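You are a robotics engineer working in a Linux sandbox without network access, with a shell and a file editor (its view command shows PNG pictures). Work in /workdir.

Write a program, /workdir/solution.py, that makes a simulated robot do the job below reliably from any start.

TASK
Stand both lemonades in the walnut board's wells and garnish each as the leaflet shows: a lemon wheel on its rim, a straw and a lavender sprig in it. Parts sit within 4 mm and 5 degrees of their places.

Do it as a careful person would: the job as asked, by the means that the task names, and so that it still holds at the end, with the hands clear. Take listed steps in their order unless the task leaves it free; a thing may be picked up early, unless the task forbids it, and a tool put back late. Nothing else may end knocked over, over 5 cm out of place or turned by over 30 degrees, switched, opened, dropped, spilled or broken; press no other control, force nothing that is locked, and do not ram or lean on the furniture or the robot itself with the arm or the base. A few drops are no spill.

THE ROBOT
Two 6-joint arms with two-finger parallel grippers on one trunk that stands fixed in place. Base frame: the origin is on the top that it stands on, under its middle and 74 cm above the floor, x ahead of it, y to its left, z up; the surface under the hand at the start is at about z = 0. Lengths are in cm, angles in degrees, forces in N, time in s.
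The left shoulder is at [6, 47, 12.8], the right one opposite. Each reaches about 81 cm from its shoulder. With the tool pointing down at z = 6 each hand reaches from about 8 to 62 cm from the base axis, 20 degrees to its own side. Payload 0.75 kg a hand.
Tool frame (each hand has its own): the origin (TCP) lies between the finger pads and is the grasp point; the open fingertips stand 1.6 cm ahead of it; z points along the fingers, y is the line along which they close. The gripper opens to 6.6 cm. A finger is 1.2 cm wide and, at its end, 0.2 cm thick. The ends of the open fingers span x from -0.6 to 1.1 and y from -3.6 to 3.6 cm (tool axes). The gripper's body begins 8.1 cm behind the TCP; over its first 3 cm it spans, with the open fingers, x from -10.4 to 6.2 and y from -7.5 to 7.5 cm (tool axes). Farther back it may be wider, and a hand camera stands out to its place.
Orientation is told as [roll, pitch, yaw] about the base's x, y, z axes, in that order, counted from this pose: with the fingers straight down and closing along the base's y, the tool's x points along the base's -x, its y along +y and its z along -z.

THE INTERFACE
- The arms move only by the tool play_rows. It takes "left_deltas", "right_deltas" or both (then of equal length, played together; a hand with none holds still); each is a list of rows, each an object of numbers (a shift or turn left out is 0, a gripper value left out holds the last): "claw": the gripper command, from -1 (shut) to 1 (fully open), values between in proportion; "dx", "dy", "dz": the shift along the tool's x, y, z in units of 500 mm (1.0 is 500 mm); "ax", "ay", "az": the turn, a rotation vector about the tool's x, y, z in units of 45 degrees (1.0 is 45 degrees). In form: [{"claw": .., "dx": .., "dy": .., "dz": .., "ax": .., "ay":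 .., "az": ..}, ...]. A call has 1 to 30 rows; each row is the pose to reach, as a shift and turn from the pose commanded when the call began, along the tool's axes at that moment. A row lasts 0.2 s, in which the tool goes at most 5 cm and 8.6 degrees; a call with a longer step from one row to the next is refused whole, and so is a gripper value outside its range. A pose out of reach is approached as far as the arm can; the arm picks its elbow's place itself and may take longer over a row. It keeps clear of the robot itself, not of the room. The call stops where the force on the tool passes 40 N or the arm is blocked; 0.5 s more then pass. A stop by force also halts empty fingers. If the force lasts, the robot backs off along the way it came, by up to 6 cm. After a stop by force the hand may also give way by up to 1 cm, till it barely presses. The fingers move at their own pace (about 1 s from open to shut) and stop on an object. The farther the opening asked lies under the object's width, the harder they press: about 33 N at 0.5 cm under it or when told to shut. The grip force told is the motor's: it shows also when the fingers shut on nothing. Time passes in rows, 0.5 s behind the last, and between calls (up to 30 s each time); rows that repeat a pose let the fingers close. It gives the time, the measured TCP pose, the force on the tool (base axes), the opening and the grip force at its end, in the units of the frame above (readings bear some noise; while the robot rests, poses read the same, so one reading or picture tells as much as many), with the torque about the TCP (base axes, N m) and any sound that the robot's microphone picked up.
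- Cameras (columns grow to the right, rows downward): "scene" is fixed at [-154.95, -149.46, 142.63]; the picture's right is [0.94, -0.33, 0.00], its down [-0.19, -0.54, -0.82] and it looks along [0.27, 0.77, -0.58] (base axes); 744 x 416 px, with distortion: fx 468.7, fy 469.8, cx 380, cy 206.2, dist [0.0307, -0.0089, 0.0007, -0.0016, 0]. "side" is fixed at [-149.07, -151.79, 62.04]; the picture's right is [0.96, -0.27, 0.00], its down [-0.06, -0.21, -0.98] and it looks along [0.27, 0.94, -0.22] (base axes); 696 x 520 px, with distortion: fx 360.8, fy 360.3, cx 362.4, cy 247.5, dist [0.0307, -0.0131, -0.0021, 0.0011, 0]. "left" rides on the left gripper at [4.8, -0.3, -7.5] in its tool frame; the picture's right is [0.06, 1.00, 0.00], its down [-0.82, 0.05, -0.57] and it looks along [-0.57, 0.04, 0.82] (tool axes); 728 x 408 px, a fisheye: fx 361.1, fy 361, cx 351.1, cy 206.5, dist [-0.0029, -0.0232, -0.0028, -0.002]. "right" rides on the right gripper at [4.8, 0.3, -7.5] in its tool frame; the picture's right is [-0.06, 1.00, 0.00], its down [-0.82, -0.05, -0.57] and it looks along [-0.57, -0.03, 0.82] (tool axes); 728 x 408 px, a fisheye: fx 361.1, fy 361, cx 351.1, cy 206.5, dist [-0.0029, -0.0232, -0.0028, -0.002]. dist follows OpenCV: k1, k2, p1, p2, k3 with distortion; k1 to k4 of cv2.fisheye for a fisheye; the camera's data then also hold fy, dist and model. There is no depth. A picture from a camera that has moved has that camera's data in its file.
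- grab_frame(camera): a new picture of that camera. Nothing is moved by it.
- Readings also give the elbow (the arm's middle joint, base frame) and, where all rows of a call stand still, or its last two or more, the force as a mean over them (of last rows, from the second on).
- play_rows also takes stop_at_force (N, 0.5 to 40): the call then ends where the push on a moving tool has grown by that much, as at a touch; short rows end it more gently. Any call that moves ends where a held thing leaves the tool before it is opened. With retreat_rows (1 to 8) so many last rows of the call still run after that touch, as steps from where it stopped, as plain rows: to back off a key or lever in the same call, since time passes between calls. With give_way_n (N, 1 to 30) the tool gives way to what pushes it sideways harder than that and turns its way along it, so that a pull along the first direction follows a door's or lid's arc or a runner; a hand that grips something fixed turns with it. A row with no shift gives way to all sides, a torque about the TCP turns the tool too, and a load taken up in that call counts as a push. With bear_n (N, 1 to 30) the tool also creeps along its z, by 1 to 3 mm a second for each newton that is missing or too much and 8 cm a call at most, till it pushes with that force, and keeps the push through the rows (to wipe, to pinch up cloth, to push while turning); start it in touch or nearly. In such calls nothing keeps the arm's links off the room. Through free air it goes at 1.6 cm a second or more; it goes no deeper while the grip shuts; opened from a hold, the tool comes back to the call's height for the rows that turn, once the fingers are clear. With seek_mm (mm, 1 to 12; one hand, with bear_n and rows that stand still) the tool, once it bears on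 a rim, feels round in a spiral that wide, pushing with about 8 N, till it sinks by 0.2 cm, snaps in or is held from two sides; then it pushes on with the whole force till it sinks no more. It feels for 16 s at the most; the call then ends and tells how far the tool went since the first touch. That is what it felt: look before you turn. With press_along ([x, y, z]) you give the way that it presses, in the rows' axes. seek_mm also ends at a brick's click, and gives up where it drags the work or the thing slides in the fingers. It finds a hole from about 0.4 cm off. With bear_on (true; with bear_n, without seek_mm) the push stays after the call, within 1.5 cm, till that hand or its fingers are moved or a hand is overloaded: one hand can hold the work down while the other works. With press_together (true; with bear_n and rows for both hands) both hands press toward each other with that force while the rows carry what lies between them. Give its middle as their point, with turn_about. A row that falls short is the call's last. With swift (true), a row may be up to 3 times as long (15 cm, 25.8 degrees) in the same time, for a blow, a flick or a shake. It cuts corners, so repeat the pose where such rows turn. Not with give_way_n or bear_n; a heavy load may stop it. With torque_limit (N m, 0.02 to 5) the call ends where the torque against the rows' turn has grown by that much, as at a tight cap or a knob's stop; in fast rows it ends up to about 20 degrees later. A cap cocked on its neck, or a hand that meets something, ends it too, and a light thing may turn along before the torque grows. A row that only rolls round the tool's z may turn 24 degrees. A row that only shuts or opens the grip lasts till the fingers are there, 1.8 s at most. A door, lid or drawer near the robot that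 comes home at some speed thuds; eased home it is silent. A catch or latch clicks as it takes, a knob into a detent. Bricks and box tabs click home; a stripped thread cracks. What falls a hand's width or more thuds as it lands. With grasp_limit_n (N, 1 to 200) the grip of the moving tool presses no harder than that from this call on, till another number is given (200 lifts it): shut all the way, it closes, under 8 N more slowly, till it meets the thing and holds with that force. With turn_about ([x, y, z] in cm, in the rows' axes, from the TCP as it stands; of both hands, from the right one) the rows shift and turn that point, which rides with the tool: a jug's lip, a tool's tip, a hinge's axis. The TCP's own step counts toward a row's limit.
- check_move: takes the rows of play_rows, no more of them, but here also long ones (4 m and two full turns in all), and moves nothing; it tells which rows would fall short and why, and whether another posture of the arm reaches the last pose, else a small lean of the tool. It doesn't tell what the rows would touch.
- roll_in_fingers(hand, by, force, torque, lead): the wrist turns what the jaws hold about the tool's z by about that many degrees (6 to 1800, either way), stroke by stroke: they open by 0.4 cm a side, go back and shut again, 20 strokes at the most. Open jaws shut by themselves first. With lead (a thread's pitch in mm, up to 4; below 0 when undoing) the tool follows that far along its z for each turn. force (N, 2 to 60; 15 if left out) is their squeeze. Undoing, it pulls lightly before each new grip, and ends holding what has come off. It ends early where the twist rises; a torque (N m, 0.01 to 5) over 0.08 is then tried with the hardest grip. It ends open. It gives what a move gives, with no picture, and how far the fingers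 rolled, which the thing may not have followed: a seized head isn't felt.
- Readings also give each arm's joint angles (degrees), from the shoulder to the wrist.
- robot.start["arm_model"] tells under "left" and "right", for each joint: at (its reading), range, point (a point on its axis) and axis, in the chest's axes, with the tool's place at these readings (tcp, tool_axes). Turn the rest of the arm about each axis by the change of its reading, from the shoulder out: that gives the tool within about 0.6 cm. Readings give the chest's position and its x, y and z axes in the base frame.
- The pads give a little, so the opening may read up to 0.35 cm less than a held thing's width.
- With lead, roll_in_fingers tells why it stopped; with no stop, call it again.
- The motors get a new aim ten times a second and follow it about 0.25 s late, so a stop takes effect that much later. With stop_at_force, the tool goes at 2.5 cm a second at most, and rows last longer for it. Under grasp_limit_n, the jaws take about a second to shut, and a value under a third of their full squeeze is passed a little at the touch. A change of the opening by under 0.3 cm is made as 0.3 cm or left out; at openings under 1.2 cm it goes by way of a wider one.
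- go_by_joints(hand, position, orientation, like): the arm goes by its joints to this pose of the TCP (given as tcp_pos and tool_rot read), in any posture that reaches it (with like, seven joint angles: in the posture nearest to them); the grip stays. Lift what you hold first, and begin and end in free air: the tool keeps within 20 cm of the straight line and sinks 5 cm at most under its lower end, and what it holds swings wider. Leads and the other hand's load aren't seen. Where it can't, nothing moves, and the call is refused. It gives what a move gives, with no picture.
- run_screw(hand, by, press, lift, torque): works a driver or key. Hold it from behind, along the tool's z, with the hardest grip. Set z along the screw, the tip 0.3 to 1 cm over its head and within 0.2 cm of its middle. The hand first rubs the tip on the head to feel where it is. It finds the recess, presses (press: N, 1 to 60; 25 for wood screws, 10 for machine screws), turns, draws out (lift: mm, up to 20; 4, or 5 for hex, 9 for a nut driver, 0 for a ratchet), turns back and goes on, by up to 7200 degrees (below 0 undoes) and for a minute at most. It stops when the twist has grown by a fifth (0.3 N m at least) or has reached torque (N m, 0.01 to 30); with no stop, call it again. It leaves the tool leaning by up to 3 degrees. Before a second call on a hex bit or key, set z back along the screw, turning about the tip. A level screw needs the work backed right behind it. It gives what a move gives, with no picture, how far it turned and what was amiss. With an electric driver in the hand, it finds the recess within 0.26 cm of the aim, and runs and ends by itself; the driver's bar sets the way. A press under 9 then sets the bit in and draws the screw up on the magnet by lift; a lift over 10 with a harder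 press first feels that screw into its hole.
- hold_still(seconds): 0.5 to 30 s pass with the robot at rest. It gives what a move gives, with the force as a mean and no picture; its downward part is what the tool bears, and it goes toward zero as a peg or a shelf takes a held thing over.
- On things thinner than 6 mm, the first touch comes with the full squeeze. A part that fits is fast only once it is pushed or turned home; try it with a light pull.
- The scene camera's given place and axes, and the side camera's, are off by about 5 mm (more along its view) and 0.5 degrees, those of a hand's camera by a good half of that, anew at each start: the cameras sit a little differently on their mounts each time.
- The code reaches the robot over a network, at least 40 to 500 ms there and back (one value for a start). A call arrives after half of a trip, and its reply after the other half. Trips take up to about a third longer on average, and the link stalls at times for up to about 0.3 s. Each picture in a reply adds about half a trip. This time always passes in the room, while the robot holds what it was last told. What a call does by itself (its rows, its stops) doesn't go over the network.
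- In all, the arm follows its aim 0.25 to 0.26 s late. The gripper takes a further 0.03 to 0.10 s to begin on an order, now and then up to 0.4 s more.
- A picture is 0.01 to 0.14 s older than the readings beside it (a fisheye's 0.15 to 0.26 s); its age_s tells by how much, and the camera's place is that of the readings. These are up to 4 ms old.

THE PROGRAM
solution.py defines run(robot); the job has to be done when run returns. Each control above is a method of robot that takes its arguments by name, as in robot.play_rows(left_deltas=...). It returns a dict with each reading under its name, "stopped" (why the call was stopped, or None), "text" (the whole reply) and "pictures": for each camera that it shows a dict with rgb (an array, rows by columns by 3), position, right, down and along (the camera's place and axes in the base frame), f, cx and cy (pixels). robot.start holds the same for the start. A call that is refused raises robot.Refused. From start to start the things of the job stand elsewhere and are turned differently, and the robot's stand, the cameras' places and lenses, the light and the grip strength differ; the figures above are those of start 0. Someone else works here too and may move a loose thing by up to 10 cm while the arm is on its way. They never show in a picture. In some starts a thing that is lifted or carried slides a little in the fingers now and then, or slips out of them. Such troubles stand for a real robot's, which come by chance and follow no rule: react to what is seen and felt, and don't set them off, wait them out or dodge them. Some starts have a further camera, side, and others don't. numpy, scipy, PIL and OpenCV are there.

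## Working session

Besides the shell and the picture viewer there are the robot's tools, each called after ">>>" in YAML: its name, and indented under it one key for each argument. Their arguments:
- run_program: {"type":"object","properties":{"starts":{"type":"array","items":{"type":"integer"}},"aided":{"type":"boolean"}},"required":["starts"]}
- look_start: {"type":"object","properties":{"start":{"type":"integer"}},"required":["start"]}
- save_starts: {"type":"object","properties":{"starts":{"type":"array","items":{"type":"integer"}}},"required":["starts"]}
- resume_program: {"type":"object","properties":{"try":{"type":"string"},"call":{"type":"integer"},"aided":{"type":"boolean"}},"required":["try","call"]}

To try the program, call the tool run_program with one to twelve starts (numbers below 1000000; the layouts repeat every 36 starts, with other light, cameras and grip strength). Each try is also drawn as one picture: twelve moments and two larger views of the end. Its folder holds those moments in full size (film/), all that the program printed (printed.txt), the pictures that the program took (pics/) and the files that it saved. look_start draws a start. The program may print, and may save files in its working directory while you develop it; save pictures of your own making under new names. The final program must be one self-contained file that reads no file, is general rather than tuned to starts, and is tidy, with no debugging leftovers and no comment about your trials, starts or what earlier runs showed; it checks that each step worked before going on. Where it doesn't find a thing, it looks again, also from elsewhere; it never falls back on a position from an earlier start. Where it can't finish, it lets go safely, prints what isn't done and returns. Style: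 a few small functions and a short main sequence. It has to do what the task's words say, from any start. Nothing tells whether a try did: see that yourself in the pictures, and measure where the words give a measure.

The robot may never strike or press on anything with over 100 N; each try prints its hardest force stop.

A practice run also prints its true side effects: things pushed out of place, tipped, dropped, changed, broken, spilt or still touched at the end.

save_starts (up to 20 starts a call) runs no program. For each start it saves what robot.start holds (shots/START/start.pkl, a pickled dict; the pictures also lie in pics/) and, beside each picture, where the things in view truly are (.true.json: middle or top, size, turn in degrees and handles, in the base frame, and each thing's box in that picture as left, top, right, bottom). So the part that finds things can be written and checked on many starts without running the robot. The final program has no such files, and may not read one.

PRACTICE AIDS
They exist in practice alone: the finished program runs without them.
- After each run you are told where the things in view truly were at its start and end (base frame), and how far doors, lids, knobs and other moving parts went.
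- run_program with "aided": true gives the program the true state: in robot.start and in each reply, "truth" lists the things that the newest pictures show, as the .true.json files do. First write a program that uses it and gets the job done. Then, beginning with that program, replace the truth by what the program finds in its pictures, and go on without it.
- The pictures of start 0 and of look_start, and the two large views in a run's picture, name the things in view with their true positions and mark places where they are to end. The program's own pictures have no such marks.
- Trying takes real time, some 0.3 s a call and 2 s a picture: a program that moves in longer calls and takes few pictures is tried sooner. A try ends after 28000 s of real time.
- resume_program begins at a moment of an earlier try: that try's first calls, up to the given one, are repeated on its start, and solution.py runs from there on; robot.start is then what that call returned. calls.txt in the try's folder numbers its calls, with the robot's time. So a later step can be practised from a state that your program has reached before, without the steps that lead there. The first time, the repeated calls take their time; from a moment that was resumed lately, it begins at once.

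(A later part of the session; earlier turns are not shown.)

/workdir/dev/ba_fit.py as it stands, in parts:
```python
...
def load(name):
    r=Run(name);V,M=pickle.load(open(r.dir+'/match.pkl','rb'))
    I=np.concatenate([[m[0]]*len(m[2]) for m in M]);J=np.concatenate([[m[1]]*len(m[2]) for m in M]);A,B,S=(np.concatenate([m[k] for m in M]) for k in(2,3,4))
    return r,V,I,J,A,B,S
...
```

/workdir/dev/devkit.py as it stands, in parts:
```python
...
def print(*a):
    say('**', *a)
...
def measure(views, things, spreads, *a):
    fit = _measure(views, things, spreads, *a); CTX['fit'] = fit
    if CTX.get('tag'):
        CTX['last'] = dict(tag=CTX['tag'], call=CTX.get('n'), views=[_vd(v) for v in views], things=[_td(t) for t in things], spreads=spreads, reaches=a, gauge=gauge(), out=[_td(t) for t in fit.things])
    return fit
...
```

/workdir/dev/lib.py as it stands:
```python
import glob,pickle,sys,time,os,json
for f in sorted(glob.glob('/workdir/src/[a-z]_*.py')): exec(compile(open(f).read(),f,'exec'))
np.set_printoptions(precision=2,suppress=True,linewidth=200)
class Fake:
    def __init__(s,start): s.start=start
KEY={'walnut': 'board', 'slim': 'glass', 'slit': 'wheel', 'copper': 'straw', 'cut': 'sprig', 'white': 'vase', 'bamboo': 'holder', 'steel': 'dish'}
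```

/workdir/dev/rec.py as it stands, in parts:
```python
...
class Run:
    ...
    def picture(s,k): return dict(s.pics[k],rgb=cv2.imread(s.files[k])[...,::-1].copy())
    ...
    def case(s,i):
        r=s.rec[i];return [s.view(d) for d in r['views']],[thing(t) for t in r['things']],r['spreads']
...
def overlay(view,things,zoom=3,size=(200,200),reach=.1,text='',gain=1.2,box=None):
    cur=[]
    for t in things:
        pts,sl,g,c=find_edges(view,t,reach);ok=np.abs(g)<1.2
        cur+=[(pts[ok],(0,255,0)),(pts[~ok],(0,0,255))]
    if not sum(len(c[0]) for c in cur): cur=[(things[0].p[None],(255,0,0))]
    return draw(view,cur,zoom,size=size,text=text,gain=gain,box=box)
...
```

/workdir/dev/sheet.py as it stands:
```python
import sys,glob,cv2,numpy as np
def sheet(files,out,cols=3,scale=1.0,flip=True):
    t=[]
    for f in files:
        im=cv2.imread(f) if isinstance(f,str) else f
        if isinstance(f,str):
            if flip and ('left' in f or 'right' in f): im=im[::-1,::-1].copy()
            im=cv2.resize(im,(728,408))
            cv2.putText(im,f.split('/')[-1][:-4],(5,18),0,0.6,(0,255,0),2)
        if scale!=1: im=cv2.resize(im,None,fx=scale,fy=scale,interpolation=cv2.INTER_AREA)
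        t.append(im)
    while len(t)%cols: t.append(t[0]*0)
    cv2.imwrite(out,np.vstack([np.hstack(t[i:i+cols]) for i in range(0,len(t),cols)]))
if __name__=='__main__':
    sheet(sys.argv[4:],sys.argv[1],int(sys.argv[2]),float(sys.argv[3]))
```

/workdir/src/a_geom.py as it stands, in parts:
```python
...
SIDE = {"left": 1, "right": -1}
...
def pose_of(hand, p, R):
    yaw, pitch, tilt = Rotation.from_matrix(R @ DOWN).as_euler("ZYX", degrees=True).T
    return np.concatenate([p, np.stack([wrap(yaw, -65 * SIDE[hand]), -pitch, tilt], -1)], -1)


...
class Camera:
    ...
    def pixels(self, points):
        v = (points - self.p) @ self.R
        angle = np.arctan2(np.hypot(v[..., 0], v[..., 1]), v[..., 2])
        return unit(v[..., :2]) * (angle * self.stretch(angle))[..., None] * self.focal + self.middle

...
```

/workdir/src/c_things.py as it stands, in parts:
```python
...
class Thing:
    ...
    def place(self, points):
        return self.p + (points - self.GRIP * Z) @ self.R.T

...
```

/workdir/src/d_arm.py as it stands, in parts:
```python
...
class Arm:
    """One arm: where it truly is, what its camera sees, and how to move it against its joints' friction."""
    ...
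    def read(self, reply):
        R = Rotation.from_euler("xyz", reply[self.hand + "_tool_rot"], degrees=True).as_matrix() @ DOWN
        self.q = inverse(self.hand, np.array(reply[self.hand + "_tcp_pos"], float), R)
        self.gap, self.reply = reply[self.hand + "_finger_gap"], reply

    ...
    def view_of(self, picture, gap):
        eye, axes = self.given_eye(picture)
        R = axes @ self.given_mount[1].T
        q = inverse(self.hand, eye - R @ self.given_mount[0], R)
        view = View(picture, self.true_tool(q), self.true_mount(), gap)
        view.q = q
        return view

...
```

>>> run_program:
  starts: [0,2,3,4,8,9,10,11]
  aided: true

```text
start 0: the program ran to its end; ended at 233 s after 112 calls; force stops 0; side effects: none; picture: runs/026_start0/film.png
truly, at the start (base frame, cm): walnut serving board middle [20.1, -0.5, 0.9], turned -94.0 degrees; slim lemonade glass middle [15.6, 18.7, 7.5], turned -124.0 degrees; slit lemon wheel middle [6.9, -22.1, 3.2], turned -32.0 degrees; copper straw middle [25.2, -22.7, 10.6], turned -79.0 degrees; cut lavender sprig middle [27.7, 19.5, 11.2], turned -91.0 degrees; slim lemonade glass middle [11.2, 33.9, 7.5], turned -74.0 degrees; slit lemon wheel middle [3.9, -26.8, 3.2], turned -32.0 degrees; copper straw middle [26.3, -28.1, 10.6], turned -79.0 degrees; cut lavender sprig middle [35.2, 28.8, 11.2], turned -111.0 degrees; leaflet middle [42.7, -6.6, 13.3], turned -89.0 degrees; white bud vase middle [27.1, 22.0, 3.5], turned -90.0 degrees; bamboo straw holder middle [25.7, -25.4, 2.5], turned -79.0 degrees; white bud vase middle [35.0, 31.4, 3.5], turned -109.0 degrees; steel garnish dish middle [8.2, -26.2, 1.8], turned -122.0 degrees
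truly, at the end (base frame, cm): walnut serving board middle [20.1, -0.5, 0.9], turned -94.0 degrees; slim lemonade glass middle [15.6, 18.7, 7.5], turned -124.0 degrees; slit lemon wheel middle [6.9, -22.1, 3.2], turned -32.0 degrees; copper straw middle [25.2, -22.7, 10.6], turned -79.0 degrees; cut lavender sprig middle [27.7, 19.5, 11.2], turned -91.0 degrees; slim lemonade glass middle [11.2, 33.9, 7.5], turned -74.0 degrees; slit lemon wheel middle [3.9, -26.8, 3.2], turned -32.0 degrees; copper straw middle [26.3, -28.1, 10.6], turned -79.0 degrees; cut lavender sprig middle [35.2, 28.8, 11.2], turned -111.0 degrees; bamboo straw holder middle [25.7, -25.4, 2.5], turned -79.0 degrees; white bud vase middle [35.0, 31.4, 3.5], turned -109.0 degrees; steel garnish dish middle [8.2, -26.2, 1.8], turned -122.0 degrees; white bud vase middle [27.1, 22.0, 3.5], turned -90.0 degrees

start 2: the program ran to its end; ended at 344 s after 185 calls; force stops 0; side effects: gn sprig1 is still touched; picture: runs/026_start2/film.png
truly, at the start (base frame, cm): walnut serving board middle [16.9, -1.2, 0.9], turned -86.0 degrees; slim lemonade glass middle [19.1, 17.2, 7.5], turned -116.0 degrees; slit lemon wheel middle [1.1, -21.5, 3.2], turned -11.0 degrees; copper straw middle [24.9, -24.1, 10.6], turned -126.0 degrees; cut lavender sprig middle [29.7, 17.0, 11.2], turned -103.0 degrees; slim lemonade glass middle [6.0, 29.1, 7.5], turned -68.0 degrees; slit lemon wheel middle [0.0, -27.0, 3.2], turned -11.0 degrees; copper straw middle [21.7, -28.6, 10.6], turned -126.0 degrees; cut lavender sprig middle [24.7, 32.6, 11.2], turned -111.0 degrees; white bud vase middle [29.6, 19.5, 3.5], turned -102.0 degrees; bamboo straw holder middle [23.3, -26.3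, 2.5], turned -126.0 degrees; leaflet middle [48.7, 3.1, 13.3], turned -99.0 degrees; white bud vase middle [24.5, 35.1, 3.5], turned -109.0 degrees; steel garnish dish middle [3.9, -24.9, 1.8], turned -101.0 degrees
truly, at the end (base frame, cm): walnut serving board middle [16.9, -1.2, 0.9], turned -86.0 degrees; slim lemonade glass middle [19.1, 17.2, 7.5], turned -116.0 degrees; slit lemon wheel middle [1.1, -21.5, 3.2], turned -11.0 degrees; copper straw middle [24.9, -24.1, 10.6], turned -126.0 degrees; cut lavender sprig middle [16.0, -1.6, 18.1], turned -104.0 degrees; slim lemonade glass middle [6.0, 29.1, 7.5], turned -68.0 degrees; slit lemon wheel middle [0.0, -27.0, 3.2], turned -11.0 degrees; copper straw middle [21.7, -28.6, 10.6], turned -126.0 degrees; cut lavender sprig middle [24.9, 32.6, 11.2], turned -112.0 degrees; bamboo straw holder middle [23.3, -26.3, 2.5], turned -126.0 degrees; white bud vase middle [29.6, 19.5, 3.5], turned -102.0 degrees; steel garnish dish middle [3.9, -24.9, 1.8], turned -101.0 degrees; leaflet middle [48.7, 3.1, 13.3], turned -99.0 degrees

start 3: the program ran to its end; ended at 469 s after 215 calls; force stops 0; side effects: gn sprig2 is still touched; picture: runs/026_start3/film.png
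truly, at the start (base frame, cm): walnut serving board middle [18.0, 4.5, 0.9], turned -93.0 degrees; slim lemonade glass middle [5.2, 10.1, 7.5], turned -68.0 degrees; slit lemon wheel middle [20.1, -21.1, 3.2], turned 9.0 degrees; copper straw middle [33.7, -22.4, 10.6], turned -70.0 degrees; cut lavender sprig middle [29.3, 18.6, 11.2], turned -89.0 degrees; slim lemonade glass middle [7.5, 26.5, 7.5], turned -72.0 degrees; slit lemon wheel middle [21.0, -26.6, 3.2], turned 9.0 degrees; copper straw middle [35.6, -27.7, 10.6], turned -70.0 degrees; cut lavender sprig middle [15.7, 32.7, 11.2], turned -91.0 degrees; leaflet middle [48.0, 12.8, 13.3], turned -103.0 degrees; white bud vase middle [28.6, 21.1, 3.5], turned -88.0 degrees; steel garnish dish middle [23.8, -23.3, 1.8], turned -81.0 degrees; bamboo straw holder middle [34.6, -25.0, 2.5], turned -70.0 degrees; white bud vase middle [14.6, 35.0, 3.5], turned -89.0 degrees
truly, at the end (base frame, cm): walnut serving board middle [18.0, 4.5, 0.9], turned -93.0 degrees; slim lemonade glass middle [5.2, 10.1, 7.5], turned -68.0 degrees; slit lemon wheel middle [20.1, -21.1, 3.2], turned 9.0 degrees; copper straw middle [33.7, -22.4, 10.6], turned -70.0 degrees; cut lavender sprig middle [29.0, 18.5, 11.2], turned -88.0 degrees; slim lemonade glass middle [7.5, 26.5, 7.5], turned -72.0 degrees; slit lemon wheel middle [21.0, -26.6, 3.2], turned 9.0 degrees; copper straw middle [35.6, -27.7, 10.6], turned -70.0 degrees; cut lavender sprig middle [17.1, 4.0, 28.9], turned -91.0 degrees; steel garnish dish middle [23.8, -23.3, 1.8], turned -81.0 degrees; bamboo straw holder middle [34.6, -25.0, 2.5], turned -70.0 degrees; white bud vase middle [28.6, 21.1, 3.5], turned -88.0 degrees; leaflet middle [48.0, 12.8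, 13.3], turned -103.0 degrees

start 4: the program ran to its end; ended at 451 s after 214 calls; force stops 0; side effects: gn sprig1 is still touched; picture: runs/026_start4/film.png
truly, at the start (base frame, cm): walnut serving board middle [16.5, 2.7, 0.9], turned -104.0 degrees; slim lemonade glass middle [13.7, 22.0, 7.5], turned -62.0 degrees; slit lemon wheel middle [10.4, -20.9, 3.2], turned 3.0 degrees; copper straw middle [24.1, -21.2, 10.6], turned -84.0 degrees; cut lavender sprig middle [28.0, 18.3, 11.2], turned -88.0 degrees; slim lemonade glass middle [2.0, 30.1, 7.5], turned -107.0 degrees; slit lemon wheel middle [10.7, -26.5, 3.2], turned 3.0 degrees; copper straw middle [24.7, -26.7, 10.6], turned -84.0 degrees; cut lavender sprig middle [37.5, 23.4, 11.2], turned -56.0 degrees; white bud vase middle [27.2, 20.8, 3.5], turned -87.0 degrees; white bud vase middle [35.3, 24.7, 3.5], turned -54.0 degrees; leaflet middle [44.3, -8.6, 13.3], turned -97.0 degrees; bamboo straw holder middle [24.4, -24.0, 2.5], turned -84.0 degrees; steel garnish dish middle [13.9, -23.6, 1.8], turned -87.0 degrees
truly, at the end (base frame, cm): walnut serving board middle [16.5, 2.7, 0.9], turned -104.0 degrees; slim lemonade glass middle [13.7, 22.0, 7.5], turned -62.0 degrees; slit lemon wheel middle [10.4, -20.9, 3.2], turned 3.0 degrees; copper straw middle [24.1, -21.2, 10.6], turned -84.0 degrees; cut lavender sprig middle [15.9, 2.3, 29.6], turned -123.0 degrees; slim lemonade glass middle [2.0, 30.1, 7.5], turned -107.0 degrees; slit lemon wheel middle [10.7, -26.5, 3.2], turned 3.0 degrees; copper straw middle [24.7, -26.7, 10.6], turned -84.0 degrees; cut lavender sprig middle [37.6, 23.5, 11.2], turned -57.0 degrees; bamboo straw holder middle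 [24.4, -24.0, 2.5], turned -84.0 degrees; steel garnish dish middle [13.9, -23.6, 1.8], turned -87.0 degrees; white bud vase middle [27.2, 20.8, 3.5], turned -87.0 degrees; leaflet middle [44.3, -8.6, 13.3], turned -97.0 degrees

start 8: the program ran to its end; ended at 505 s after 220 calls; force stops 0; side effects: gn sprig2 broken; gn sprig2 is still touched; picture: runs/026_start8/film.png
truly, at the start (base frame, cm): walnut serving board middle [23.8, 0.3, 0.9], turned -67.0 degrees; slim lemonade glass middle [0.2, 19.8, 7.5], turned -96.0 degrees; slit lemon wheel middle [9.9, -24.8, 3.2], turned -30.0 degrees; copper straw middle [28.0, -19.5, 10.6], turned -118.0 degrees; cut lavender sprig middle [27.7, 19.5, 11.2], turned -91.0 degrees; slim lemonade glass middle [9.9, 24.4, 7.5], turned -85.0 degrees; slit lemon wheel middle [7.1, -29.6, 3.2], turned -30.0 degrees; copper straw middle [25.3, -24.4, 10.6], turned -118.0 degrees; cut lavender sprig middle [15.9, 31.7, 11.2], turned -108.0 degrees; leaflet middle [47.2, 5.1, 13.3], turned -93.0 degrees; bamboo straw holder middle [26.7, -22.0, 2.5], turned -118.0 degrees; white bud vase middle [27.1, 22.0, 3.5], turned -90.0 degrees; steel garnish dish middle [11.4, -28.9, 1.8], turned -120.0 degrees; white bud vase middle [15.5, 34.3, 3.5], turned -106.0 degrees
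truly, at the end (base frame, cm): walnut serving board middle [23.8, 0.3, 0.9], turned -67.0 degrees; slim lemonade glass middle [0.2, 19.8, 7.5], turned -96.0 degrees; slit lemon wheel middle [9.9, -24.8, 3.2], turned -30.0 degrees; copper straw middle [28.0, -19.5, 10.6], turned -118.0 degrees; cut lavender sprig middle [27.4, 19.4, 11.2], turned -90.0 degrees; slim lemonade glass middle [9.9, 24.4, 7.5], turned -85.0 degrees; slit lemon wheel middle [7.1, -29.6, 3.2], turned -30.0 degrees; copper straw middle [25.3, -24.4, 10.6], turned -118.0 degrees; cut lavender sprig middle [22.8, -0.2, 29.2], turned -99.0 degrees; steel garnish dish middle [11.4, -28.9, 1.8], turned -120.0 degrees; bamboo straw holder middle [26.7, -22.0, 2.5], turned -118.0 degrees; leaflet middle [47.2, 5.1, 13.3], turned -93.0 degrees; white bud vase middle [27.1, 22.0, 3.5], turned -90.0 degrees

start 9: the program ran to its end; ended at 447 s after 214 calls; force stops 0; side effects: gn sprig1 is still touched; picture: runs/026_start9/film.png
truly, at the start (base frame, cm): walnut serving board middle [17.1, -1.3, 0.9], turned -102.0 degrees; slim lemonade glass middle [18.9, 17.7, 7.5], turned -106.0 degrees; slit lemon wheel middle [5.9, -23.3, 3.2], turned -22.0 degrees; copper straw middle [20.0, -25.5, 10.6], turned -93.0 degrees; cut lavender sprig middle [27.7, 19.5, 11.2], turned -91.0 degrees; slim lemonade glass middle [10.0, 27.7, 7.5], turned -75.0 degrees; slit lemon wheel middle [3.8, -28.5, 3.2], turned -22.0 degrees; copper straw middle [19.7, -31.1, 10.6], turned -93.0 degrees; cut lavender sprig middle [23.0, 33.0, 11.2], turned -123.0 degrees; leaflet middle [48.2, 1.0, 13.3], turned -104.0 degrees; white bud vase middle [27.1, 22.0, 3.5], turned -90.0 degrees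; bamboo straw holder middle [19.9, -28.3, 2.5], turned -93.0 degrees; white bud vase middle [23.3, 35.5, 3.5], turned -121.0 degrees; steel garnish dish middle [8.0, -27.1, 1.8], turned -112.0 degrees
truly, at the end (base frame, cm): walnut serving board middle [17.1, -1.3, 0.9], turned -102.0 degrees; slim lemonade glass middle [18.9, 17.7, 7.5], turned -106.0 degrees; slit lemon wheel middle [5.9, -23.3, 3.2], turned -22.0 degrees; copper straw middle [20.0, -25.5, 10.6], turned -93.0 degrees; cut lavender sprig middle [16.4, -1.5, 29.7], turned -125.0 degrees; slim lemonade glass middle [10.0, 27.7, 7.5], turned -75.0 degrees; slit lemon wheel middle [3.8, -28.5, 3.2], turned -22.0 degrees; copper straw middle [19.7, -31.1, 10.6], turned -93.0 degrees; cut lavender sprig middle [23.1, 32.9, 11.2], turned -124.0 degrees; bamboo straw holder middle [19.9, -28.3, 2.5], turned -93.0 degrees; steel garnish dish middle [8.0, -27.1, 1.8], turned -112.0 degrees; leaflet middle [48.2, 1.0, 13.3], turned -104.0 degrees

start 10: the program ran to its end; ended at 306 s after 147 calls; force stops 0; side effects: gn sprig1 is still touched; picture: runs/026_start10/film.png
truly, at the start (base frame, cm): walnut serving board middle [16.5, 0.6, 0.9], turned -114.0 degrees; slim lemonade glass middle [8.0, 22.3, 7.5], turned -72.0 degrees; slit lemon wheel middle [0.7, -22.4, 3.2], turned 24.0 degrees; copper straw middle [25.7, -19.1, 10.6], turned -96.0 degrees; cut lavender sprig middle [23.4, 18.7, 11.2], turned -58.0 degrees; slim lemonade glass middle [16.0, 36.0, 7.5], turned -99.0 degrees; slit lemon wheel middle [2.9, -27.6, 3.2], turned 24.0 degrees; copper straw middle [25.1, -24.6, 10.6], turned -96.0 degrees; cut lavender sprig middle [34.0, 30.1, 11.2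], turned -72.0 degrees; bamboo straw holder middle [25.4, -21.8, 2.5], turned -96.0 degrees; white bud vase middle [21.5, 20.4, 3.5], turned -57.0 degrees; leaflet middle [44.9, 1.4, 13.3], turned -84.0 degrees; white bud vase middle [32.3, 32.0, 3.5], turned -70.0 degrees; steel garnish dish middle [4.9, -23.7, 1.8], turned -66.0 degrees
truly, at the end (base frame, cm): walnut serving board middle [16.5, 0.6, 0.9], turned -114.0 degrees; slim lemonade glass middle [8.0, 22.3, 7.5], turned -72.0 degrees; slit lemon wheel middle [0.7, -22.4, 3.2], turned 24.0 degrees; copper straw middle [25.7, -19.1, 10.6], turned -96.0 degrees; cut lavender sprig middle [15.8, 0.3, 29.1], turned -74.0 degrees; slim lemonade glass middle [16.0, 36.0, 7.5], turned -99.0 degrees; slit lemon wheel middle [2.9, -27.6, 3.2], turned 24.0 degrees; copper straw middle [25.1, -24.6, 10.6], turned -96.0 degrees; cut lavender sprig middle [34.1, 30.2, 11.2], turned -73.0 degrees; bamboo straw holder middle [25.4, -21.8, 2.5], turned -96.0 degrees; steel garnish dish middle [4.9, -23.7, 1.8], turned -66.0 degrees; leaflet middle [44.9, 1.4, 13.3], turned -84.0 degrees; white bud vase middle [21.5, 20.4, 3.5], turned -57.0 degrees

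start 11: the program ran to its end; ended at 408 s after 206 calls; force stops 0; side effects: gn sprig1 is still touched; picture: runs/026_start11/film.png
truly, at the start (base frame, cm): walnut serving board middle [19.7, 0.0, 0.9], turned -94.0 degrees; slim lemonade glass middle [11.9, 25.0, 7.5], turned -88.0 degrees; slit lemon wheel middle [0.8, -17.5, 3.2], turned 22.0 degrees; copper straw middle [25.4, -19.2, 10.6], turned -61.0 degrees; cut lavender sprig middle [31.0, 16.6, 11.2], turned -86.0 degrees; slim lemonade glass middle [0.8, 26.1, 7.5], turned -109.0 degrees; slit lemon wheel middle [2.9, -22.7, 3.2], turned 22.0 degrees; copper straw middle [28.1, -24.2, 10.6], turned -61.0 degrees; cut lavender sprig middle [20.4, 29.9, 11.2], turned -103.0 degrees; leaflet middle [47.7, -5.3, 13.3], turned -93.0 degrees; bamboo straw holder middle [26.7, -21.7, 2.5], turned -61.0 degrees; white bud vase middle [30.2, 19.0, 3.5], turned -85.0 degrees; white bud vase middle [19.9, 32.4, 3.5], turned -101.0 degrees; steel garnish dish middle [5.0, -18.9, 1.8], turned -68.0 degrees
truly, at the end (base frame, cm): walnut serving board middle [19.7, 0.0, 0.9], turned -94.0 degrees; slim lemonade glass middle [11.9, 25.0, 7.5], turned -88.0 degrees; slit lemon wheel middle [0.8, -17.5, 3.2], turned 22.0 degrees; copper straw middle [25.4, -19.2, 10.6], turned -61.0 degrees; cut lavender sprig middle [18.8, -0.5, 29.4], turned -119.0 degrees; slim lemonade glass middle [0.8, 26.1, 7.5], turned -109.0 degrees; slit lemon wheel middle [2.9, -22.7, 3.2], turned 22.0 degrees; copper straw middle [28.1, -24.2, 10.6], turned -61.0 degrees; bamboo straw holder middle [26.7, -21.7, 2.5], turned -61.0 degrees; steel garnish dish middle [5.0, -18.9, 1.8], turned -68.0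 degrees; leaflet middle [47.7, -5.3, 13.3], turned -93.0 degrees; white bud vase middle [30.2, 19.0, 3.5], turned -85.0 degrees
```

```bash
cd /workdir; for s in 0 2 3 4 8 9 10 11; do echo == $s; grep -E 'EXP|SLIDE|\*\*|!!|  z |Error' runs/026_start$s/out.txt | cut -c16-150 | awk 'NR<=4 || /depth|lifted|waited|z |\*\*|!!/ || NR%3==0' | head -16; grep 'grip 0' runs/026_start$s/out.txt | awk '{printf "%s ", $NF}'; echo; done
```

```text
== 0
 EXP press 3 0.15
 !! play_rows ["row 1 (row 1: the arm can't take that pose from this posture; short by 3.0 cm and 7.0 degrees)"]
 ** the left arm falls short of its aim
 ** Not done: the right glass is not seen in its place.
 ** Not done: the left glass is not seen in its place.
 ** Not done: the left lemon wheel is not seen in its place.
 ** Not done: the right lemon wheel is not seen in its place.
 ** Not done: the left straw is not seen in its place.
 ** Not done: the right straw is not seen in its place.
 ** Not done: the right lavender sprig is not seen in its place.
 ** Not done: the left lavender sprig is not seen in its place.

== 2
 EXP press 3 0.7
 SLIDE mm carried [ 0.1   0.    0.   -0.05] foot 17.8 F [-0.3, -1.8, 2.3] 1.01
 SLIDE mm low [0.1  0.   0.1  0.05] foot 3.8 F [-0.6, -0.8, -0.7] 1.01
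 SLIDE mm depth -0.30 [ 0.05  0.    0.1  -0.05] foot 2.0 F [-1.1, 2.2, -1.8] 1.01
   z 0.25474204501653475
 SLIDE mm depth 0.00 [0.05 0.   0.1  0.  ] foot 1.7 F [0.5, 1.5, -1.0] 1.01
   z -0.004733678473680669
 SLIDE mm depth 0.15 [0.05 0.65 0.15 0.6 ] foot 1.7 F [-0.2, -1.8, 0.3] 1.01
   z -0.11556307116488185
 SLIDE mm depth 0.30 [ 0.15  0.65 -0.05  0.55] foot 1.7 F [-0.3, 0.0, 0.4] 1.01
   z -0.056105846821672856
 SLIDE mm depth 0.50 [-0.1  1.5  0.2  1.4] foot 1.7 F [0.5, -1.4, 0.5] 1.01
   z -0.20187984172641293
 SLIDE mm lifted [-0.05  1.55  0.1   1.5 ] foot 6.6 F [-0.5, 0.1, -1.3] 1.01
 ** Not done: the right glass is not seen in its place.
 ** Not done: the left glass is not seen in its place.
1.01 
== 3
 EXP carry 3 0
 SLIDE mm carried [ 0.3   0.25 -0.1   0.15] foot 17.5 F [-0.2, -1.7, 1.0] 0.96
 SLIDE mm down [0.2  0.2  0.   0.05] foot 4.6 F [0.6, 0.9, -1.0] 0.96
 SLIDE mm settled [ 0.2   0.2  -0.05  0.05] foot 3.4 F [-0.1, 0.2, -0.7] 0.96
 SLIDE mm down [ 0.2   0.15 -0.05  0.05] foot 4.6 F [-0.1, -1.2, -1.1] 0.96
 SLIDE mm down [ 0.2  -1.45 -0.15 -1.6 ] foot 4.3 F [0.2, 1.1, -1.4] 0.96
 SLIDE mm down [ 0.2  -1.45 -0.1  -1.65] foot 4.3 F [0.0, -0.1, -0.6] 0.96
 SLIDE mm down [ 0.25 -1.45 -0.15 -1.65] foot 4.3 F [0.2, -0.6, 0.8] 0.96
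 SLIDE mm waited [ 0.25 -1.45 -0.2  -1.55] foot 17.4 F [0.5, -0.7, 0.8] 0.96
 ** Not done: the right glass is not seen in its place.
 ** Not done: the left glass is not seen in its place.
 ** Not done: the left lemon wheel is not seen in its place.
 ** Not done: the right lemon wheel is not seen in its place.
 ** Not done: the left straw is not seen in its place.
 ** Not done: the right straw is not seen in its place.
 ** Not done: the right lavender sprig is not seen in its place.
0.96 
== 4
 EXP carry 6 0
 SLIDE mm carried [ 0.75  1.3  -0.15  0.05] foot 17.9 F [0.1, -1.5, 0.3] 1.01
 SLIDE mm down [ 0.7   1.   -0.05  0.  ] foot 4.9 F [0.3, 0.5, -1.1] 1.01
 SLIDE mm settled [ 0.7   0.95 -0.15  0.  ] foot 3.9 F [0.2, -0.8, 0.5] 1.01
 SLIDE mm down [ 0.7   1.   -0.05 -0.05] foot 4.9 F [-0.3, 0.4, -0.9] 1.01
 SLIDE mm down [ 0.65  0.95  0.   -0.1 ] foot 4.9 F [0.0, -0.5, 0.7] 1.01
 SLIDE mm down [ 0.6  0.8  0.  -0.1] foot 5.1 F [-0.5, 0.5, -0.9] 1.01
 SLIDE mm down [ 0.65  0.9   0.   -0.15] foot 4.9 F [-1.5, -0.4, 0.0] 1.01
 SLIDE mm waited [ 0.5   0.65 -0.15 -0.1 ] foot 18.0 F [0.1, 0.1, 0.1] 1.01
 ** Not done: the right glass is not seen in its place.
 ** Not done: the left glass is not seen in its place.
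 ** Not done: the left lemon wheel is not seen in its place.
 ** Not done: the right lemon wheel is not seen in its place.
 ** Not done: the left straw is not seen in its place.
 ** Not done: the right straw is not seen in its place.
 ** Not done: the right lavender sprig is not seen in its place.
1.01 
== 8
 EXP carry 10 0
 SLIDE mm carried [ 0.15 -0.15 -0.05 -0.35] foot 17.8 F [-1.8, 3.3, -3.4] 0.89
 SLIDE mm down [ 0.2 -0.3 -0.1 -0.7] foot 4.6 F [1.2, -1.7, -0.1] 0.89
 SLIDE mm settled [ 0.2  -0.25  0.   -0.8 ] foot 3.8 F [0.2, 1.2, -0.4] 0.89
 SLIDE mm down [ 0.25 -0.3  -0.05 -0.9 ] foot 4.7 F [0.2, -0.9, -0.7] 0.89
 SLIDE mm down [ 0.2  -0.35 -0.05 -1.05] foot 4.7 F [0.9, 0.8, -0.8] 0.85
 SLIDE mm down [ 0.15 -0.45  0.   -1.2 ] foot 4.8 F [0.1, 0.0, -1.4] 0.85
 SLIDE mm down [ 0.2  -0.4   0.   -1.35] foot 4.6 F [0.9, -0.6, 0.1] 0.85
 SLIDE mm waited [ 0.2  -3.5  -0.05 -4.  ] foot 17.7 F [0.6, 0.3, -0.9] 0.85
 ** Not done: the right glass is not seen in its place.
 ** Not done: the left glass is not seen in its place.
 ** Not done: the left lemon wheel is not seen in its place.
 ** Not done: the right lemon wheel is not seen in its place.
 ** Not done: the left straw is not seen in its place.
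 ** Not done: the right straw is not seen in its place.
 ** Not done: the right lavender sprig is not seen in its place.
0.89 
== 9
 EXP carry 16 0
 SLIDE mm carried [-0.1   0.05 -0.15 -0.45] foot 18.2 F [-1.1, 3.1, -2.8] 0.85
 SLIDE mm down [-0.05  0.2  -0.15 -0.25] foot 5.1 F [-0.1, -0.6, 0.5] 0.85
 SLIDE mm settled [-0.1  0.1 -0.1 -0.2] foot 4.2 F [-1.0, 2.0, -1.1] 0.85
 SLIDE mm down [-0.05  0.2  -0.1  -0.25] foot 5.1 F [0.3, 0.2, -1.4] 0.85
 SLIDE mm down [-0.1   0.15 -0.2  -0.3 ] foot 5.2 F [0.5, -0.9, 0.5] 0.85
 SLIDE mm down [-0.15  0.15 -0.1  -0.3 ] foot 5.1 F [0.3, 0.3, -0.7] 0.85
 SLIDE mm down [-0.15  0.05 -0.1  -0.3 ] foot 5.2 F [0.5, -2.9, 1.6] 0.85
 SLIDE mm waited [-0.2  -1.6  -0.15 -1.7 ] foot 18.2 F [0.1, -0.5, -0.7] 0.85
 ** Not done: the right glass is not seen in its place.
 ** Not done: the left glass is not seen in its place.
 ** Not done: the left lemon wheel is not seen in its place.
 ** Not done: the right lemon wheel is not seen in its place.
 ** Not done: the left straw is not seen in its place.
 ** Not done: the right straw is not seen in its place.
 ** Not done: the right lavender sprig is not seen in its place.
0.85 
== 10
 EXP tip 3 0
 SLIDE mm carried [0.1  0.15 0.05 0.  ] foot 17.6 F [-0.4, 2.0, -2.0] 0.93
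 ** Not done: the right glass is not seen in its place.
 ** Not done: the left glass is not seen in its place.
 ** Not done: the left lemon wheel is not seen in its place.
 ** Not done: the right lemon wheel is not seen in its place.
 ** Not done: the left straw is not seen in its place.
 ** Not done: the right straw is not seen in its place.
 ** Not done: the right lavender sprig is not seen in its place.
 ** Not done: the left lavender sprig is not seen in its place.
0.93 
== 11
 EXP regrip 3 0
 SLIDE mm carried [ 0.6   0.65 -0.05  0.1 ] foot 17.8 F [0.0, -1.3, 0.0] 0.87
 ** Not done: the right glass is not seen in its place.
 ** Not done: the left glass is not seen in its place.
 ** Not done: the left lemon wheel is not seen in its place.
 ** Not done: the right lemon wheel is not seen in its place.
 ** Not done: the left straw is not seen in its place.
 ** Not done: the right straw is not seen in its place.
 ** Not done: the right lavender sprig is not seen in its place.
 ** Not done: the left lavender sprig is not seen in its place.
0.85 0.92 0.92 0.92 0.92 0.92 0.93 0.92 0.9 0.97 0.84 0.87 0.87 0.87 0.87 0.87 0.87 0.87 0.87 0.87 0.87 0.87 0.87 0.87 0.85 0.87 
```

```bash
cd /workdir; grep -n "can't take" runs/02[4-6]*/out.txt | cut -c1-220; grep -B4 "can't take" runs/026_start0/out.txt | cut -c1-200; tail -30 runs/026_start0/calls.txt | tr '\n' ';' | cut -c1-700; python3 - <<'E'
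exec(open('/workdir/dev/rec.py').read())
R=Run('026_start0')
st=pickle.load(open('shots/0/start.pkl','rb'))
A={h:Arm(Fake(st),h) for h in SIDE}
for k in range(len(R.pics)-4,len(R.pics)):
    p=R.picture(k);a=A[p['hand']];v=a.view_of(p,6.6);print(k,p['call'],p['hand'],v.q,pose_of(p['hand'],*v.tool))
print(st['arm_model']['left'])
E
```

```text
runs/024_start0/out.txt:7:  37    50 p6   !! check_move {'left hand would fall short': "row 25, 26, 27, 28, 29, 30 (row 25: the arm can't take that pose from this posture; short by 0.2 cm and 102.0 degrees; another postu
runs/025_start2/out.txt:99: 500   808 p98  !! play_rows ["row 11 (row 11: the arm can't take that pose from this posture; short by 0.4 cm and 1.0 degrees)"]
runs/025_start4/out.txt:2: 127   265 p27  !! play_rows ["row 16 (row 16: the arm can't take that pose from this posture; short by 0.4 cm and 1.0 degrees)"]
runs/025_start4/out.txt:3: 131   270 p28  !! play_rows ["row 1 (row 1: the arm can't take that pose from this posture; short by 1.5 cm and 5.0 degrees)"]
runs/026_start0/out.txt:3: 108   224 p23  !! play_rows ["row 1 (row 1: the arm can't take that pose from this posture; short by 3.0 cm and 7.0 degrees)"]
   0     0 p0   EXP press 3 0.15
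  86   180 p18   SURVEY
 108   224 p23  !! play_rows ["row 1 (row 1: the arm can't take that pose from this posture; short by 3.0 cm and 7.0 degrees)"]
83 172.6 s hold_still;84 172.8 s grab_frame;85 174.7 s check_move;86 180.2 s play_rows;87 181.9 s check_move;88 184.5 s play_rows;89 185.7 s hold_still;90 186.0 s grab_frame;91 186.6 s check_move;92 191.2 s play_rows;93 192.4 s hold_still;94 192.7 s grab_frame;95 194.1 s check_move;96 197.1 s play_rows;97 198.3 s hold_still;98 198.6 s grab_frame;99 203.1 s check_move;100 206.1 s play_rows;101 207.3 s hold_still;102 207.6 s grab_frame;103 213.7 s check_move;104 217.3 s play_rows;105 218.5 s hold_still;106 218.8 s grab_frame;107 223.2 s check_move;108 224.2 s play_rows;109 224.5 s check_move;110 231.0 s play_rows;111 231.2 s check_move;112 232.6 s play_rows;
19 94 left [  12.53   -0.64   75.35   16.7   110.55 -152.89] [  36.62   34.69   31.65 -171.83   11.26   12.45]
20 98 left [  71.32    0.61   62.24  -11.7   115.29 -132.95] [  20.2    16.45   36.8  -199.52   -9.18   -5.44]
21 102 left [  24.04   22.9    44.5    15.57  111.87 -144.66] [  44.97   24.17   30.29 -175.41    7.04   12.62]
22 106 left [  16.7   -52.5    97.9    33.34   94.2  -156.08] [  14.21   33.11   44.02 -177.03  -26.21   44.07]
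{'at': [50.39, 7.46, 0.0, 77.57, 0.04, 95.81, 50.15], 'range': [[-175.0, 175.0], [-104.0, 70.0], [0.0, 0.0], [2.0, 178.0], [-175.0, 175.0], [-105.0, 126.0], [-175.0, 175.0]], 'point': [[6.0, 47.0, -4.8], [6.0, 47.0, 0.0], [6.0, 47.0, 0.0], [12.25, 39.45, 28.98], [24.95, 24.1, 30.71], [31.3, 16.42, 31.57], [31.2, 16.54, 21.1]], 'axis': [[0.0, 0.0, -1.0], [0.7704, 0.6376, 0.0], [0.0, 0.0, 0.0], [0.7704, 0.6376, 0.0], [-0.6352, 0.7675, -0.0865], [0.7704, 0.6375, -0.0006], [0.0099, -0.011, 0.9999]], 'slides': [False, False, False, False, False, False, False], 'tcp': [31.11, 16.64, 11.6], 'tool_axes': [[-1.0, 0.0033, 0.0091], [0.0034, 0.9999, 0.0109], [-0.0091, 0.011, -0.9999]]}
```

```bash
cd /workdir; for s in 1 7 8; do echo == $s; grep -E 'Glass at|\*\*|misfit Glass' runs/021_start$s/out.txt | cut -c1-190 | head -32; done
```

```text
== 1
  88   245 p24    stock Glass at [ 6.38 13.93  7.29] tilt 0.44 | err [-0.1   0.02 -0.21] true tilt 0
  88   245 p24    stock Glass at [ 7.12 25.86  7.37] tilt 0.50 | err [-0.07  0.13 -0.13] true tilt 0
  95   273 p26    sight #0 Glass at [ 7.06 25.77  7.51] tilt 0.48 | err [-0.12  0.05  0.01] true tilt 0 | q 50:112/24:101 sd 0.06 0.15
  98   279 p27    sight #1 Glass at [ 7.24 25.8   7.47] tilt 0.50 | err [ 0.06  0.08 -0.03] true tilt 0 | q 50:93/50:114/21:101 sd 0.07 0.15
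 101   283 p28    sight #2 Glass at [ 7.21 25.69  7.52] tilt 0.54 | err [ 0.02 -0.03  0.02] true tilt 0 | q 41:97/49:93/50:114/21:100 sd 0.05 0.14
 104   286 p29    sight #3 Glass at [ 7.16 25.75  7.61] tilt 0.51 | err [-0.03  0.03  0.11] true tilt 0 | q 37:97/41:97/49:93/50:112/21:100 sd 0.04 0.13
 119   320 p32    compare #4 Glass at [ 15.29 -12.85  11.35] tilt 0.31 | err [-0.02  0.16 -0.05] true tilt 1 | q 27:114/44:123/10:81 141:167/102:153/8:39 sd 0.07 0.31
 137   347 p35    compare #5 Glass at [ 15.1  -13.39   9.56] tilt 2.20 | err [-0.11 -0.18  0.16] true tilt 1 | q 33:111/26:124/10:92 68:137/123:160/4:57 sd 0.07 0.33
 138   349 p35  ** the glass is not clearly seen at its place
 153   371 p38    compare #6 Glass at [ 15.14 -13.24  11.97] tilt 1.09 | err [-0.07 -0.03 -0.13] true tilt 1 | q 28:124/30:120/17:88 150:178/133:166/7:37 sd 0.06 0.29
 170   401 p41    compare #7 Glass at [ 15.18 -12.94   9.66] tilt 0.62 | err [-0.13 -0.03  0.06] true tilt 1 | q 37:113/35:120/8:78 119:155/135:163/12:43 sd 0.06 0.27
 187   430 p44    compare #8 Glass at [ 15.16 -13.09   8.63] tilt 1.88 | err [-0.15  0.12  0.33] true tilt 0 | q 29:124/25:124/11:74 118:145/98:160/14:47 sd 0.06 0.33
 188   433 p44  ** the glass is not clearly seen at its place
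 199   451 p47    compare #9 Glass at [ 15.21 -13.03  11.56] tilt 1.13 | err [ 0.01 -0.11 -0.04] true tilt 0 | q 37:108/40:97/18:81 105:146/137:164/8:40 sd 0.08 0.33
 216   485 p50    compare #10 Glass at [ 15.17 -13.05   9.52] tilt 0.55 | err [-0.04 -0.04  0.12] true tilt 1 | q 26:118/44:121/16:77 139:168/101:171/10:43 sd 0.07 0.31
 234   513 p53    compare #11 Glass at [ 15.18 -13.05   8.78] tilt 0.68 | err [-0.03  0.06  0.08] true tilt 1 | q 46:121/31:119/13:74 140:175/98:135/12:44 sd 0.05 0.24
 234   513 p53    misfit Glass [0.48 0.68]
 235   516 p53  ** the glass did not go into its place
 245   534 p56    compare #12 Glass at [ 15.3  -13.27  11.65] tilt 0.59 | err [-0.01 -0.16 -0.05] true tilt 0 | q 49:124/40:120/9:75 138:166/100:167/6:37 sd 0.08 0.31
 264   562 p59    compare #13 Glass at [ 15.23 -12.8    9.64] tilt 0.88 | err [0.02 0.11 0.04] true tilt 1 | q 30:124/52:124/11:74 56:178/137:166/11:43 sd 0.07 0.34
 283   598 p62    compare #14 Glass at [ 15.21 -12.94   8.49] tilt 0.73 | err [-0.1   0.17  0.19] true tilt 0 | q 42:124/24:92/17:75 134:163/93:153/13:49 sd 0.07 0.34
 283   598 p62    misfit Glass [0.2  0.73]
 293   616 p65    compare #15 Glass at [ 15.31 -12.91   8.5 ] tilt 0.77 | err [0.  0.2 0.2] true tilt 0 | q 29:124/40:124/55:92 113:177/114:145/14:42 sd 0.06 0.26
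 293   616 p65    misfit Glass [0.25 0.77]
 300   633 p67    sight #16 Glass at [ 6.36 14.06  7.69] tilt 0.18 | err [-0.12  0.15  0.19] true tilt 0 | q 22:118/43:113 sd 0.09 0.16
 303   637 p68    sight #17 Glass at [ 6.41 13.88  7.63] tilt 0.29 | err [-0.07 -0.03  0.13] true tilt 0 | q 58:95/28:120/48:113 sd 0.06 0.15
 306   641 p69    sight #18 Glass at [ 6.41 13.86  7.63] tilt 0.48 | err [-0.07 -0.05  0.13] true tilt 0 | q 59:96/63:95/27:120/47:113 sd 0.05 0.13
 309   644 p70    sight #19 Glass at [ 6.41 13.84  7.65] tilt 0.50 | err [-0.08 -0.07  0.15] true tilt 0 | q 51:97/60:97/62:95/27:120/47:113 sd 0.04 0.12
 323   673 p73    compare #20 Glass at [15.14 -1.16 11.39] tilt 1.37 | err [-0.07 -0.05 -0.01] true tilt 1 | q 36:124/28:124/14:89 113:167/80:136/22:90 sd 0.07 0.32
 339   698 p76    compare #21 Glass at [15.29 -1.1   9.49] tilt 1.67 | err [ 0.18 -0.18 -0.01] true tilt 1 | q 23:124/47:124/17:97 103:156/115:156/21:99 sd 0.07 0.32
 355   722 p79    compare #22 Glass at [15.03 -0.77  8.49] tilt 1.03 | err [0.12 0.05 0.09] true tilt 2 | q 27:124/12:124/20:97 120:152/102:156/19:101 sd 0.07 0.37
 356   724 p79  ** the glass is not clearly seen at its place
== 7
  95   259 p26    stock Glass at [14.47 22.38  7.29] tilt 0.63 | err [ 0.1  -0.05 -0.21] true tilt 0
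  95   259 p26    stock Glass at [ 2.19 10.14  7.35] tilt 0.12 | err [-0.12  0.06 -0.15] true tilt 0
 102   271 p28    sight #0 Glass at [15.07 21.95  7.75] tilt 0.63 | err [ 0.7  -0.48  0.25] true tilt 0 | q 26:124/25:124 sd 0.11 0.16
 102   271 p28  ** the glass is not where it was
 128   321 p36    sight #1 Glass at [14.45 22.45  7.51] tilt 0.04 | err [0.08 0.02 0.01] true tilt 0 | q 26:122/42:119 sd 0.08 0.15
 131   329 p37    sight #2 Glass at [14.6  22.42  7.57] tilt 0.09 | err [ 0.23 -0.01  0.07] true tilt 0 | q 61:95/24:121/41:119 sd 0.07 0.15
 134   333 p38    sight #3 Glass at [14.63 22.39  7.59] tilt 0.24 | err [ 0.26 -0.04  0.09] true tilt 0 | q 55:97/63:95/26:121/41:119 sd 0.06 0.14
 137   337 p39    sight #4 Glass at [14.66 22.4   7.6 ] tilt 0.43 | err [ 0.3  -0.03  0.1 ] true tilt 0 | q 43:98/61:97/63:95/28:122/41:118 sd 0.05 0.13
 152   368 p42    compare #5 Glass at [17.7  -4.14 11.52] tilt 0.21 | err [-0.06  0.04 -0.08] true tilt 1 | q 23:105/29:113/21:86 103:133/114:154/9:40 sd 0.07 0.30
 167   392 p45    compare #6 Glass at [17.77 -4.3   9.51] tilt 0.31 | err [ 0.11 -0.02  0.01] true tilt 1 | q 27:124/41:124/20:85 105:135/140:177/12:44 sd 0.05 0.25
 179   414 p48    compare #7 Glass at [17.67 -4.23  8.65] tilt 0.70 | err [0.12 0.05 0.35] true tilt 1 | q 23:124/24:114/13:81 106:141/63:132/14:56 sd 0.07 0.29
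 180   417 p48  ** the glass is not clearly seen at its place
 190   434 p51    compare #8 Glass at [17.58 -4.22 11.62] tilt 2.24 | err [ 0.02  0.06 -0.08] true tilt 1 | q 25:124/33:124/12:80 92:127/150:177/8:40 sd 0.06 0.31
 191   436 p51  ** the glass is not clearly seen at its place
 202   453 p54    compare #9 Glass at [17.58 -4.08 11.58] tilt 1.38 | err [ 0.03 -0.   -0.02] true tilt 1 | q 34:112/22:124/11:76 140:177/92:127/9:41 sd 0.06 0.27
 203   455 p54  ** the glass is not clearly seen at its place
 213   475 p57    compare #10 Glass at [17.5  -4.14 11.62] tilt 1.20 | err [-0.05 -0.06  0.02] true tilt 1 | q 36:113/36:124/12:83 154:177/112:177/10:41 sd 0.07 0.29
 230   505 p60    compare #11 Glass at [17.79 -4.27  9.46] tilt 1.17 | err [ 0.14 -0.09  0.06] true tilt 1 | q 26:109/35:116/16:85 111:151/109:145/12:46 sd 0.06 0.24
 242   530 p63    compare #12 Glass at [17.37 -4.01  8.55] tilt 0.80 | err [-0.08  0.27  0.25] true tilt 0 | q 43:102/34:124/16:78 129:162/107:176/15:56 sd 0.06 0.28
 242   530 p63    misfit Glass [0.4 0.8]
 252   547 p66    compare #13 Glass at [17.32 -4.11  8.42] tilt 0.84 | err [-0.03  0.17  0.12] true tilt 0 | q 36:124/42:101/49:93 110:176/131:162/15:43 sd 0.06 0.26
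 252   547 p66    misfit Glass [0.33 0.84]
 259   563 p68    sight #14 Glass at [ 2.54 10.31  7.36] tilt 0.65 | err [ 0.23  0.23 -0.14] true tilt 0 | q 19:124/10:110 sd 0.11 0.18
 259   563 p68  ** the glass is not where it was
 297   659 p80    sight #15 Glass at [ 2.1  10.1   7.32] tilt 0.58 | err [-0.22  0.01 -0.18] true tilt 0 | q 39:124/16:124 sd 0.08 0.17
 297   659 p80  ** the glass is not where it was
 335   748 p92    sight #16 Glass at [ 2.39 10.01  7.27] tilt 0.53 | err [ 0.07 -0.07 -0.23] true tilt 0 | q 47:113/20:118 sd 0.09 0.16
 338   756 p93    sight #17 Glass at [ 2.36 10.07  7.26] tilt 0.57 | err [ 0.04 -0.02 -0.24] true tilt 0 | q 51:95/57:113/20:117 sd 0.08 0.15
 341   760 p94    sight #18 Glass at [ 2.4  10.08  7.28] tilt 0.64 | err [ 0.09 -0.01 -0.22] true tilt 0 | q 51:98/52:96/53:112/18:119 sd 0.06 0.14
 344   764 p95    sight #19 Glass at [ 2.39 10.1   7.34] tilt 0.63 | err [ 0.07  0.02 -0.16] true tilt 0 | q 31:99/53:97/53:95/52:113/20:117 sd 0.06 0.14
 357   792 p98    compare #20 Glass at [15.09  7.48 11.65] tilt 1.56 | err [ 0.08 -0.15 -0.05] true tilt 1 | q 36:124/23:116/19:89 108:139/82:149/19:95 sd 0.07 0.34
 374   822 p101   compare #21 Glass at [14.99  7.67  9.52] tilt 2.77 | err [ 0.09  0.14 -0.18] true tilt 2 | q 38:124/21:124/12:85 99:177/82:163/13:110 sd 0.08 0.36
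== 8
  90   271 p24    stock Glass at [ 0.56 19.65  7.37] tilt 0.46 | err [-0.19 -0.41 -0.13] true tilt 0
  90   271 p24    stock Glass at [10.31 24.52  7.5 ] tilt 0.30 | err [-0.16 -0.11 -0.  ] true tilt 0
  97   286 p26    sight #0 Glass at [ 0.58 19.91  7.63] tilt 0.37 | err [-0.17 -0.16  0.13] true tilt 0 | q 39:118/30:124 sd 0.11 0.16
 101   298 p27    sight #1 Glass at [ 0.55 19.61  7.59] tilt 0.49 | err [-0.2  -0.46  0.09] true tilt 0 | q 71:98/44:117/31:124 sd 0.06 0.15
 104   302 p28    sight #2 Glass at [ 0.53 19.54  7.56] tilt 0.56 | err [-0.22 -0.53  0.06] true tilt 0 | q 44:100/72:99/43:118/31:124 sd 0.04 0.13
 107   308 p29    sight #3 Glass at [ 0.48 19.47  7.59] tilt 0.72 | err [-0.27 -0.6   0.09] true tilt 0 | q 34:97/44:100/72:99/40:118/35:124 sd 0.03 0.13
 122   344 p32    compare #4 Glass at [26.36 -4.79 11.27] tilt 0.95 | err [-0.01  0.13 -0.03] true tilt 1 | q 31:124/44:124/14:70 78:135/117:157/8:50 sd 0.07 0.26
 140   378 p35    compare #5 Glass at [26.73 -5.08  9.53] tilt 0.87 | err [-0.04  0.14  0.13] true tilt 1 | q 23:100/44:124/18:71 112:149/96:177/12:56 sd 0.07 0.31
 157   408 p38    compare #6 Glass at [26.56 -4.97  8.46] tilt 1.54 | err [-0.01  0.16  0.16] true tilt 1 | q 64:124/24:98/16:70 88:176/111:148/12:60 sd 0.06 0.30
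 157   408 p38    misfit Glass [0.19 1.54]
 167   428 p41    compare #7 Glass at [26.5  -4.94  8.32] tilt 0.58 | err [0.04 0.18 0.02] true tilt 0 | q 25:124/62:124/63:92 121:149/105:176/14:53 sd 0.06 0.25
 167   428 p41    misfit Glass [0.15 0.58]
 174   448 p43    sight #8 Glass at [10.36 24.55  7.67] tilt 0.18 | err [-0.11 -0.09  0.17] true tilt 0 | q 44:124/31:91 sd 0.09 0.16
 177   452 p44    sight #9 Glass at [10.29 24.59  7.64] tilt 0.12 | err [-0.18 -0.05  0.14] true tilt 0 | q 52:93/54:124/31:91 sd 0.06 0.15
 180   457 p45    sight #10 Glass at [10.32 24.58  7.63] tilt 0.17 | err [-0.15 -0.05  0.13] true tilt 0 | q 49:95/58:93/57:124/31:91 sd 0.05 0.13
 183   462 p46    sight #11 Glass at [10.35 24.6   7.64] tilt 0.25 | err [-0.12 -0.03  0.14] true tilt 0 | q 40:97/49:95/60:93/56:124/31:92 sd 0.04 0.13
 198   495 p49    compare #12 Glass at [22.14  5.67 11.08] tilt 2.80 | err [-0.06 -0.13  0.08] true tilt 3 | q 28:124/29:124/21:87 79:155/118:168/20:94 sd 0.07 0.29
 211   519 p52    compare #13 Glass at [21.74  6.4   9.36] tilt 1.72 | err [-0.16  0.31 -0.14] true tilt 0 | q 25:100/51:124/18:76 119:175/83:155/21:101 sd 0.07 0.31
 223   543 p55    compare #14 Glass at [22.04  5.64  8.44] tilt 1.40 | err [-0.16 -0.05  0.04] true tilt 2 | q 41:106/29:113/15:74 65:144/80:109/27:96 sd 0.08 0.30
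 223   543 p55    misfit Glass [0.41 1.4 ]
 224   546 p55  ** the glass did not go into its place
 235   566 p58    compare #15 Glass at [22.04  6.02 11.6 ] tilt 1.84 | err [-0.06  0.03  0.  ] true tilt 1 | q 39:124/21:115/25:79 104:130/61:144/25:89 sd 0.09 0.31
 250   595 p61    compare #16 Glass at [21.9   5.83  9.71] tilt 2.38 | err [-0.01 -0.06  0.01] true tilt 2 | q 52:124/49:124/18:79 80:136/113:176/24:85 sd 0.08 0.28
 267   629 p64    compare #17 Glass at [21.97  6.09  8.44] tilt 0.78 | err [-0.13  0.2   0.14] true tilt 1 | q 31:124/54:124/9:82 112:169/91:153/24:94 sd 0.08 0.30
 267   629 p64    misfit Glass [0.16 0.78]
 278   652 p67    compare #18 Glass at [21.92  6.03  8.36] tilt 0.41 | err [-0.08  0.14  0.06] true tilt 0 | q 65:120/38:124/56:91 89:136/110:168/34:98 sd 0.07 0.27
 278   652 p67    misfit Glass [0.07 0.41]
1145  2752 p279 ** there is no room to take the lavender sprig
1161  2788 p284 ** there is no room to take the lavender sprig
1177  2828 p289 ** there is no room to take the lavender sprig
1505  3610 p375 ** row 1 steps farther than a row can; nothing moved
1513  3638 p375 ** Not done: the left straw is not seen in its place.
```

```bash
cd /workdir; cat > /tmp/g.py <<'E'
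exec(open('/workdir/dev/rec.py').read())
ims=[]
for n,i in [('021_start1',5),('021_start1',22),('021_start7',14),('021_start8',14)]:
    R=Run(n);views,things,sp=R.case(i)
    fit=measure(views,things,sp,*R.rec[i]['reaches'])
    for v in fit.views[:2]:
        g=fit.things[0];c=v.pixels(g.place(7.5*Z)[None])[0]
        ims.append(overlay(v,fit.things[:1],zoom=1.6,size=(230,300),text=f'{n[-6:]} {i}',gain=1.1))
sheet(ims,'/tmp/a.png',4)
E
python3 /tmp/g.py
```

```text
(no output)
```

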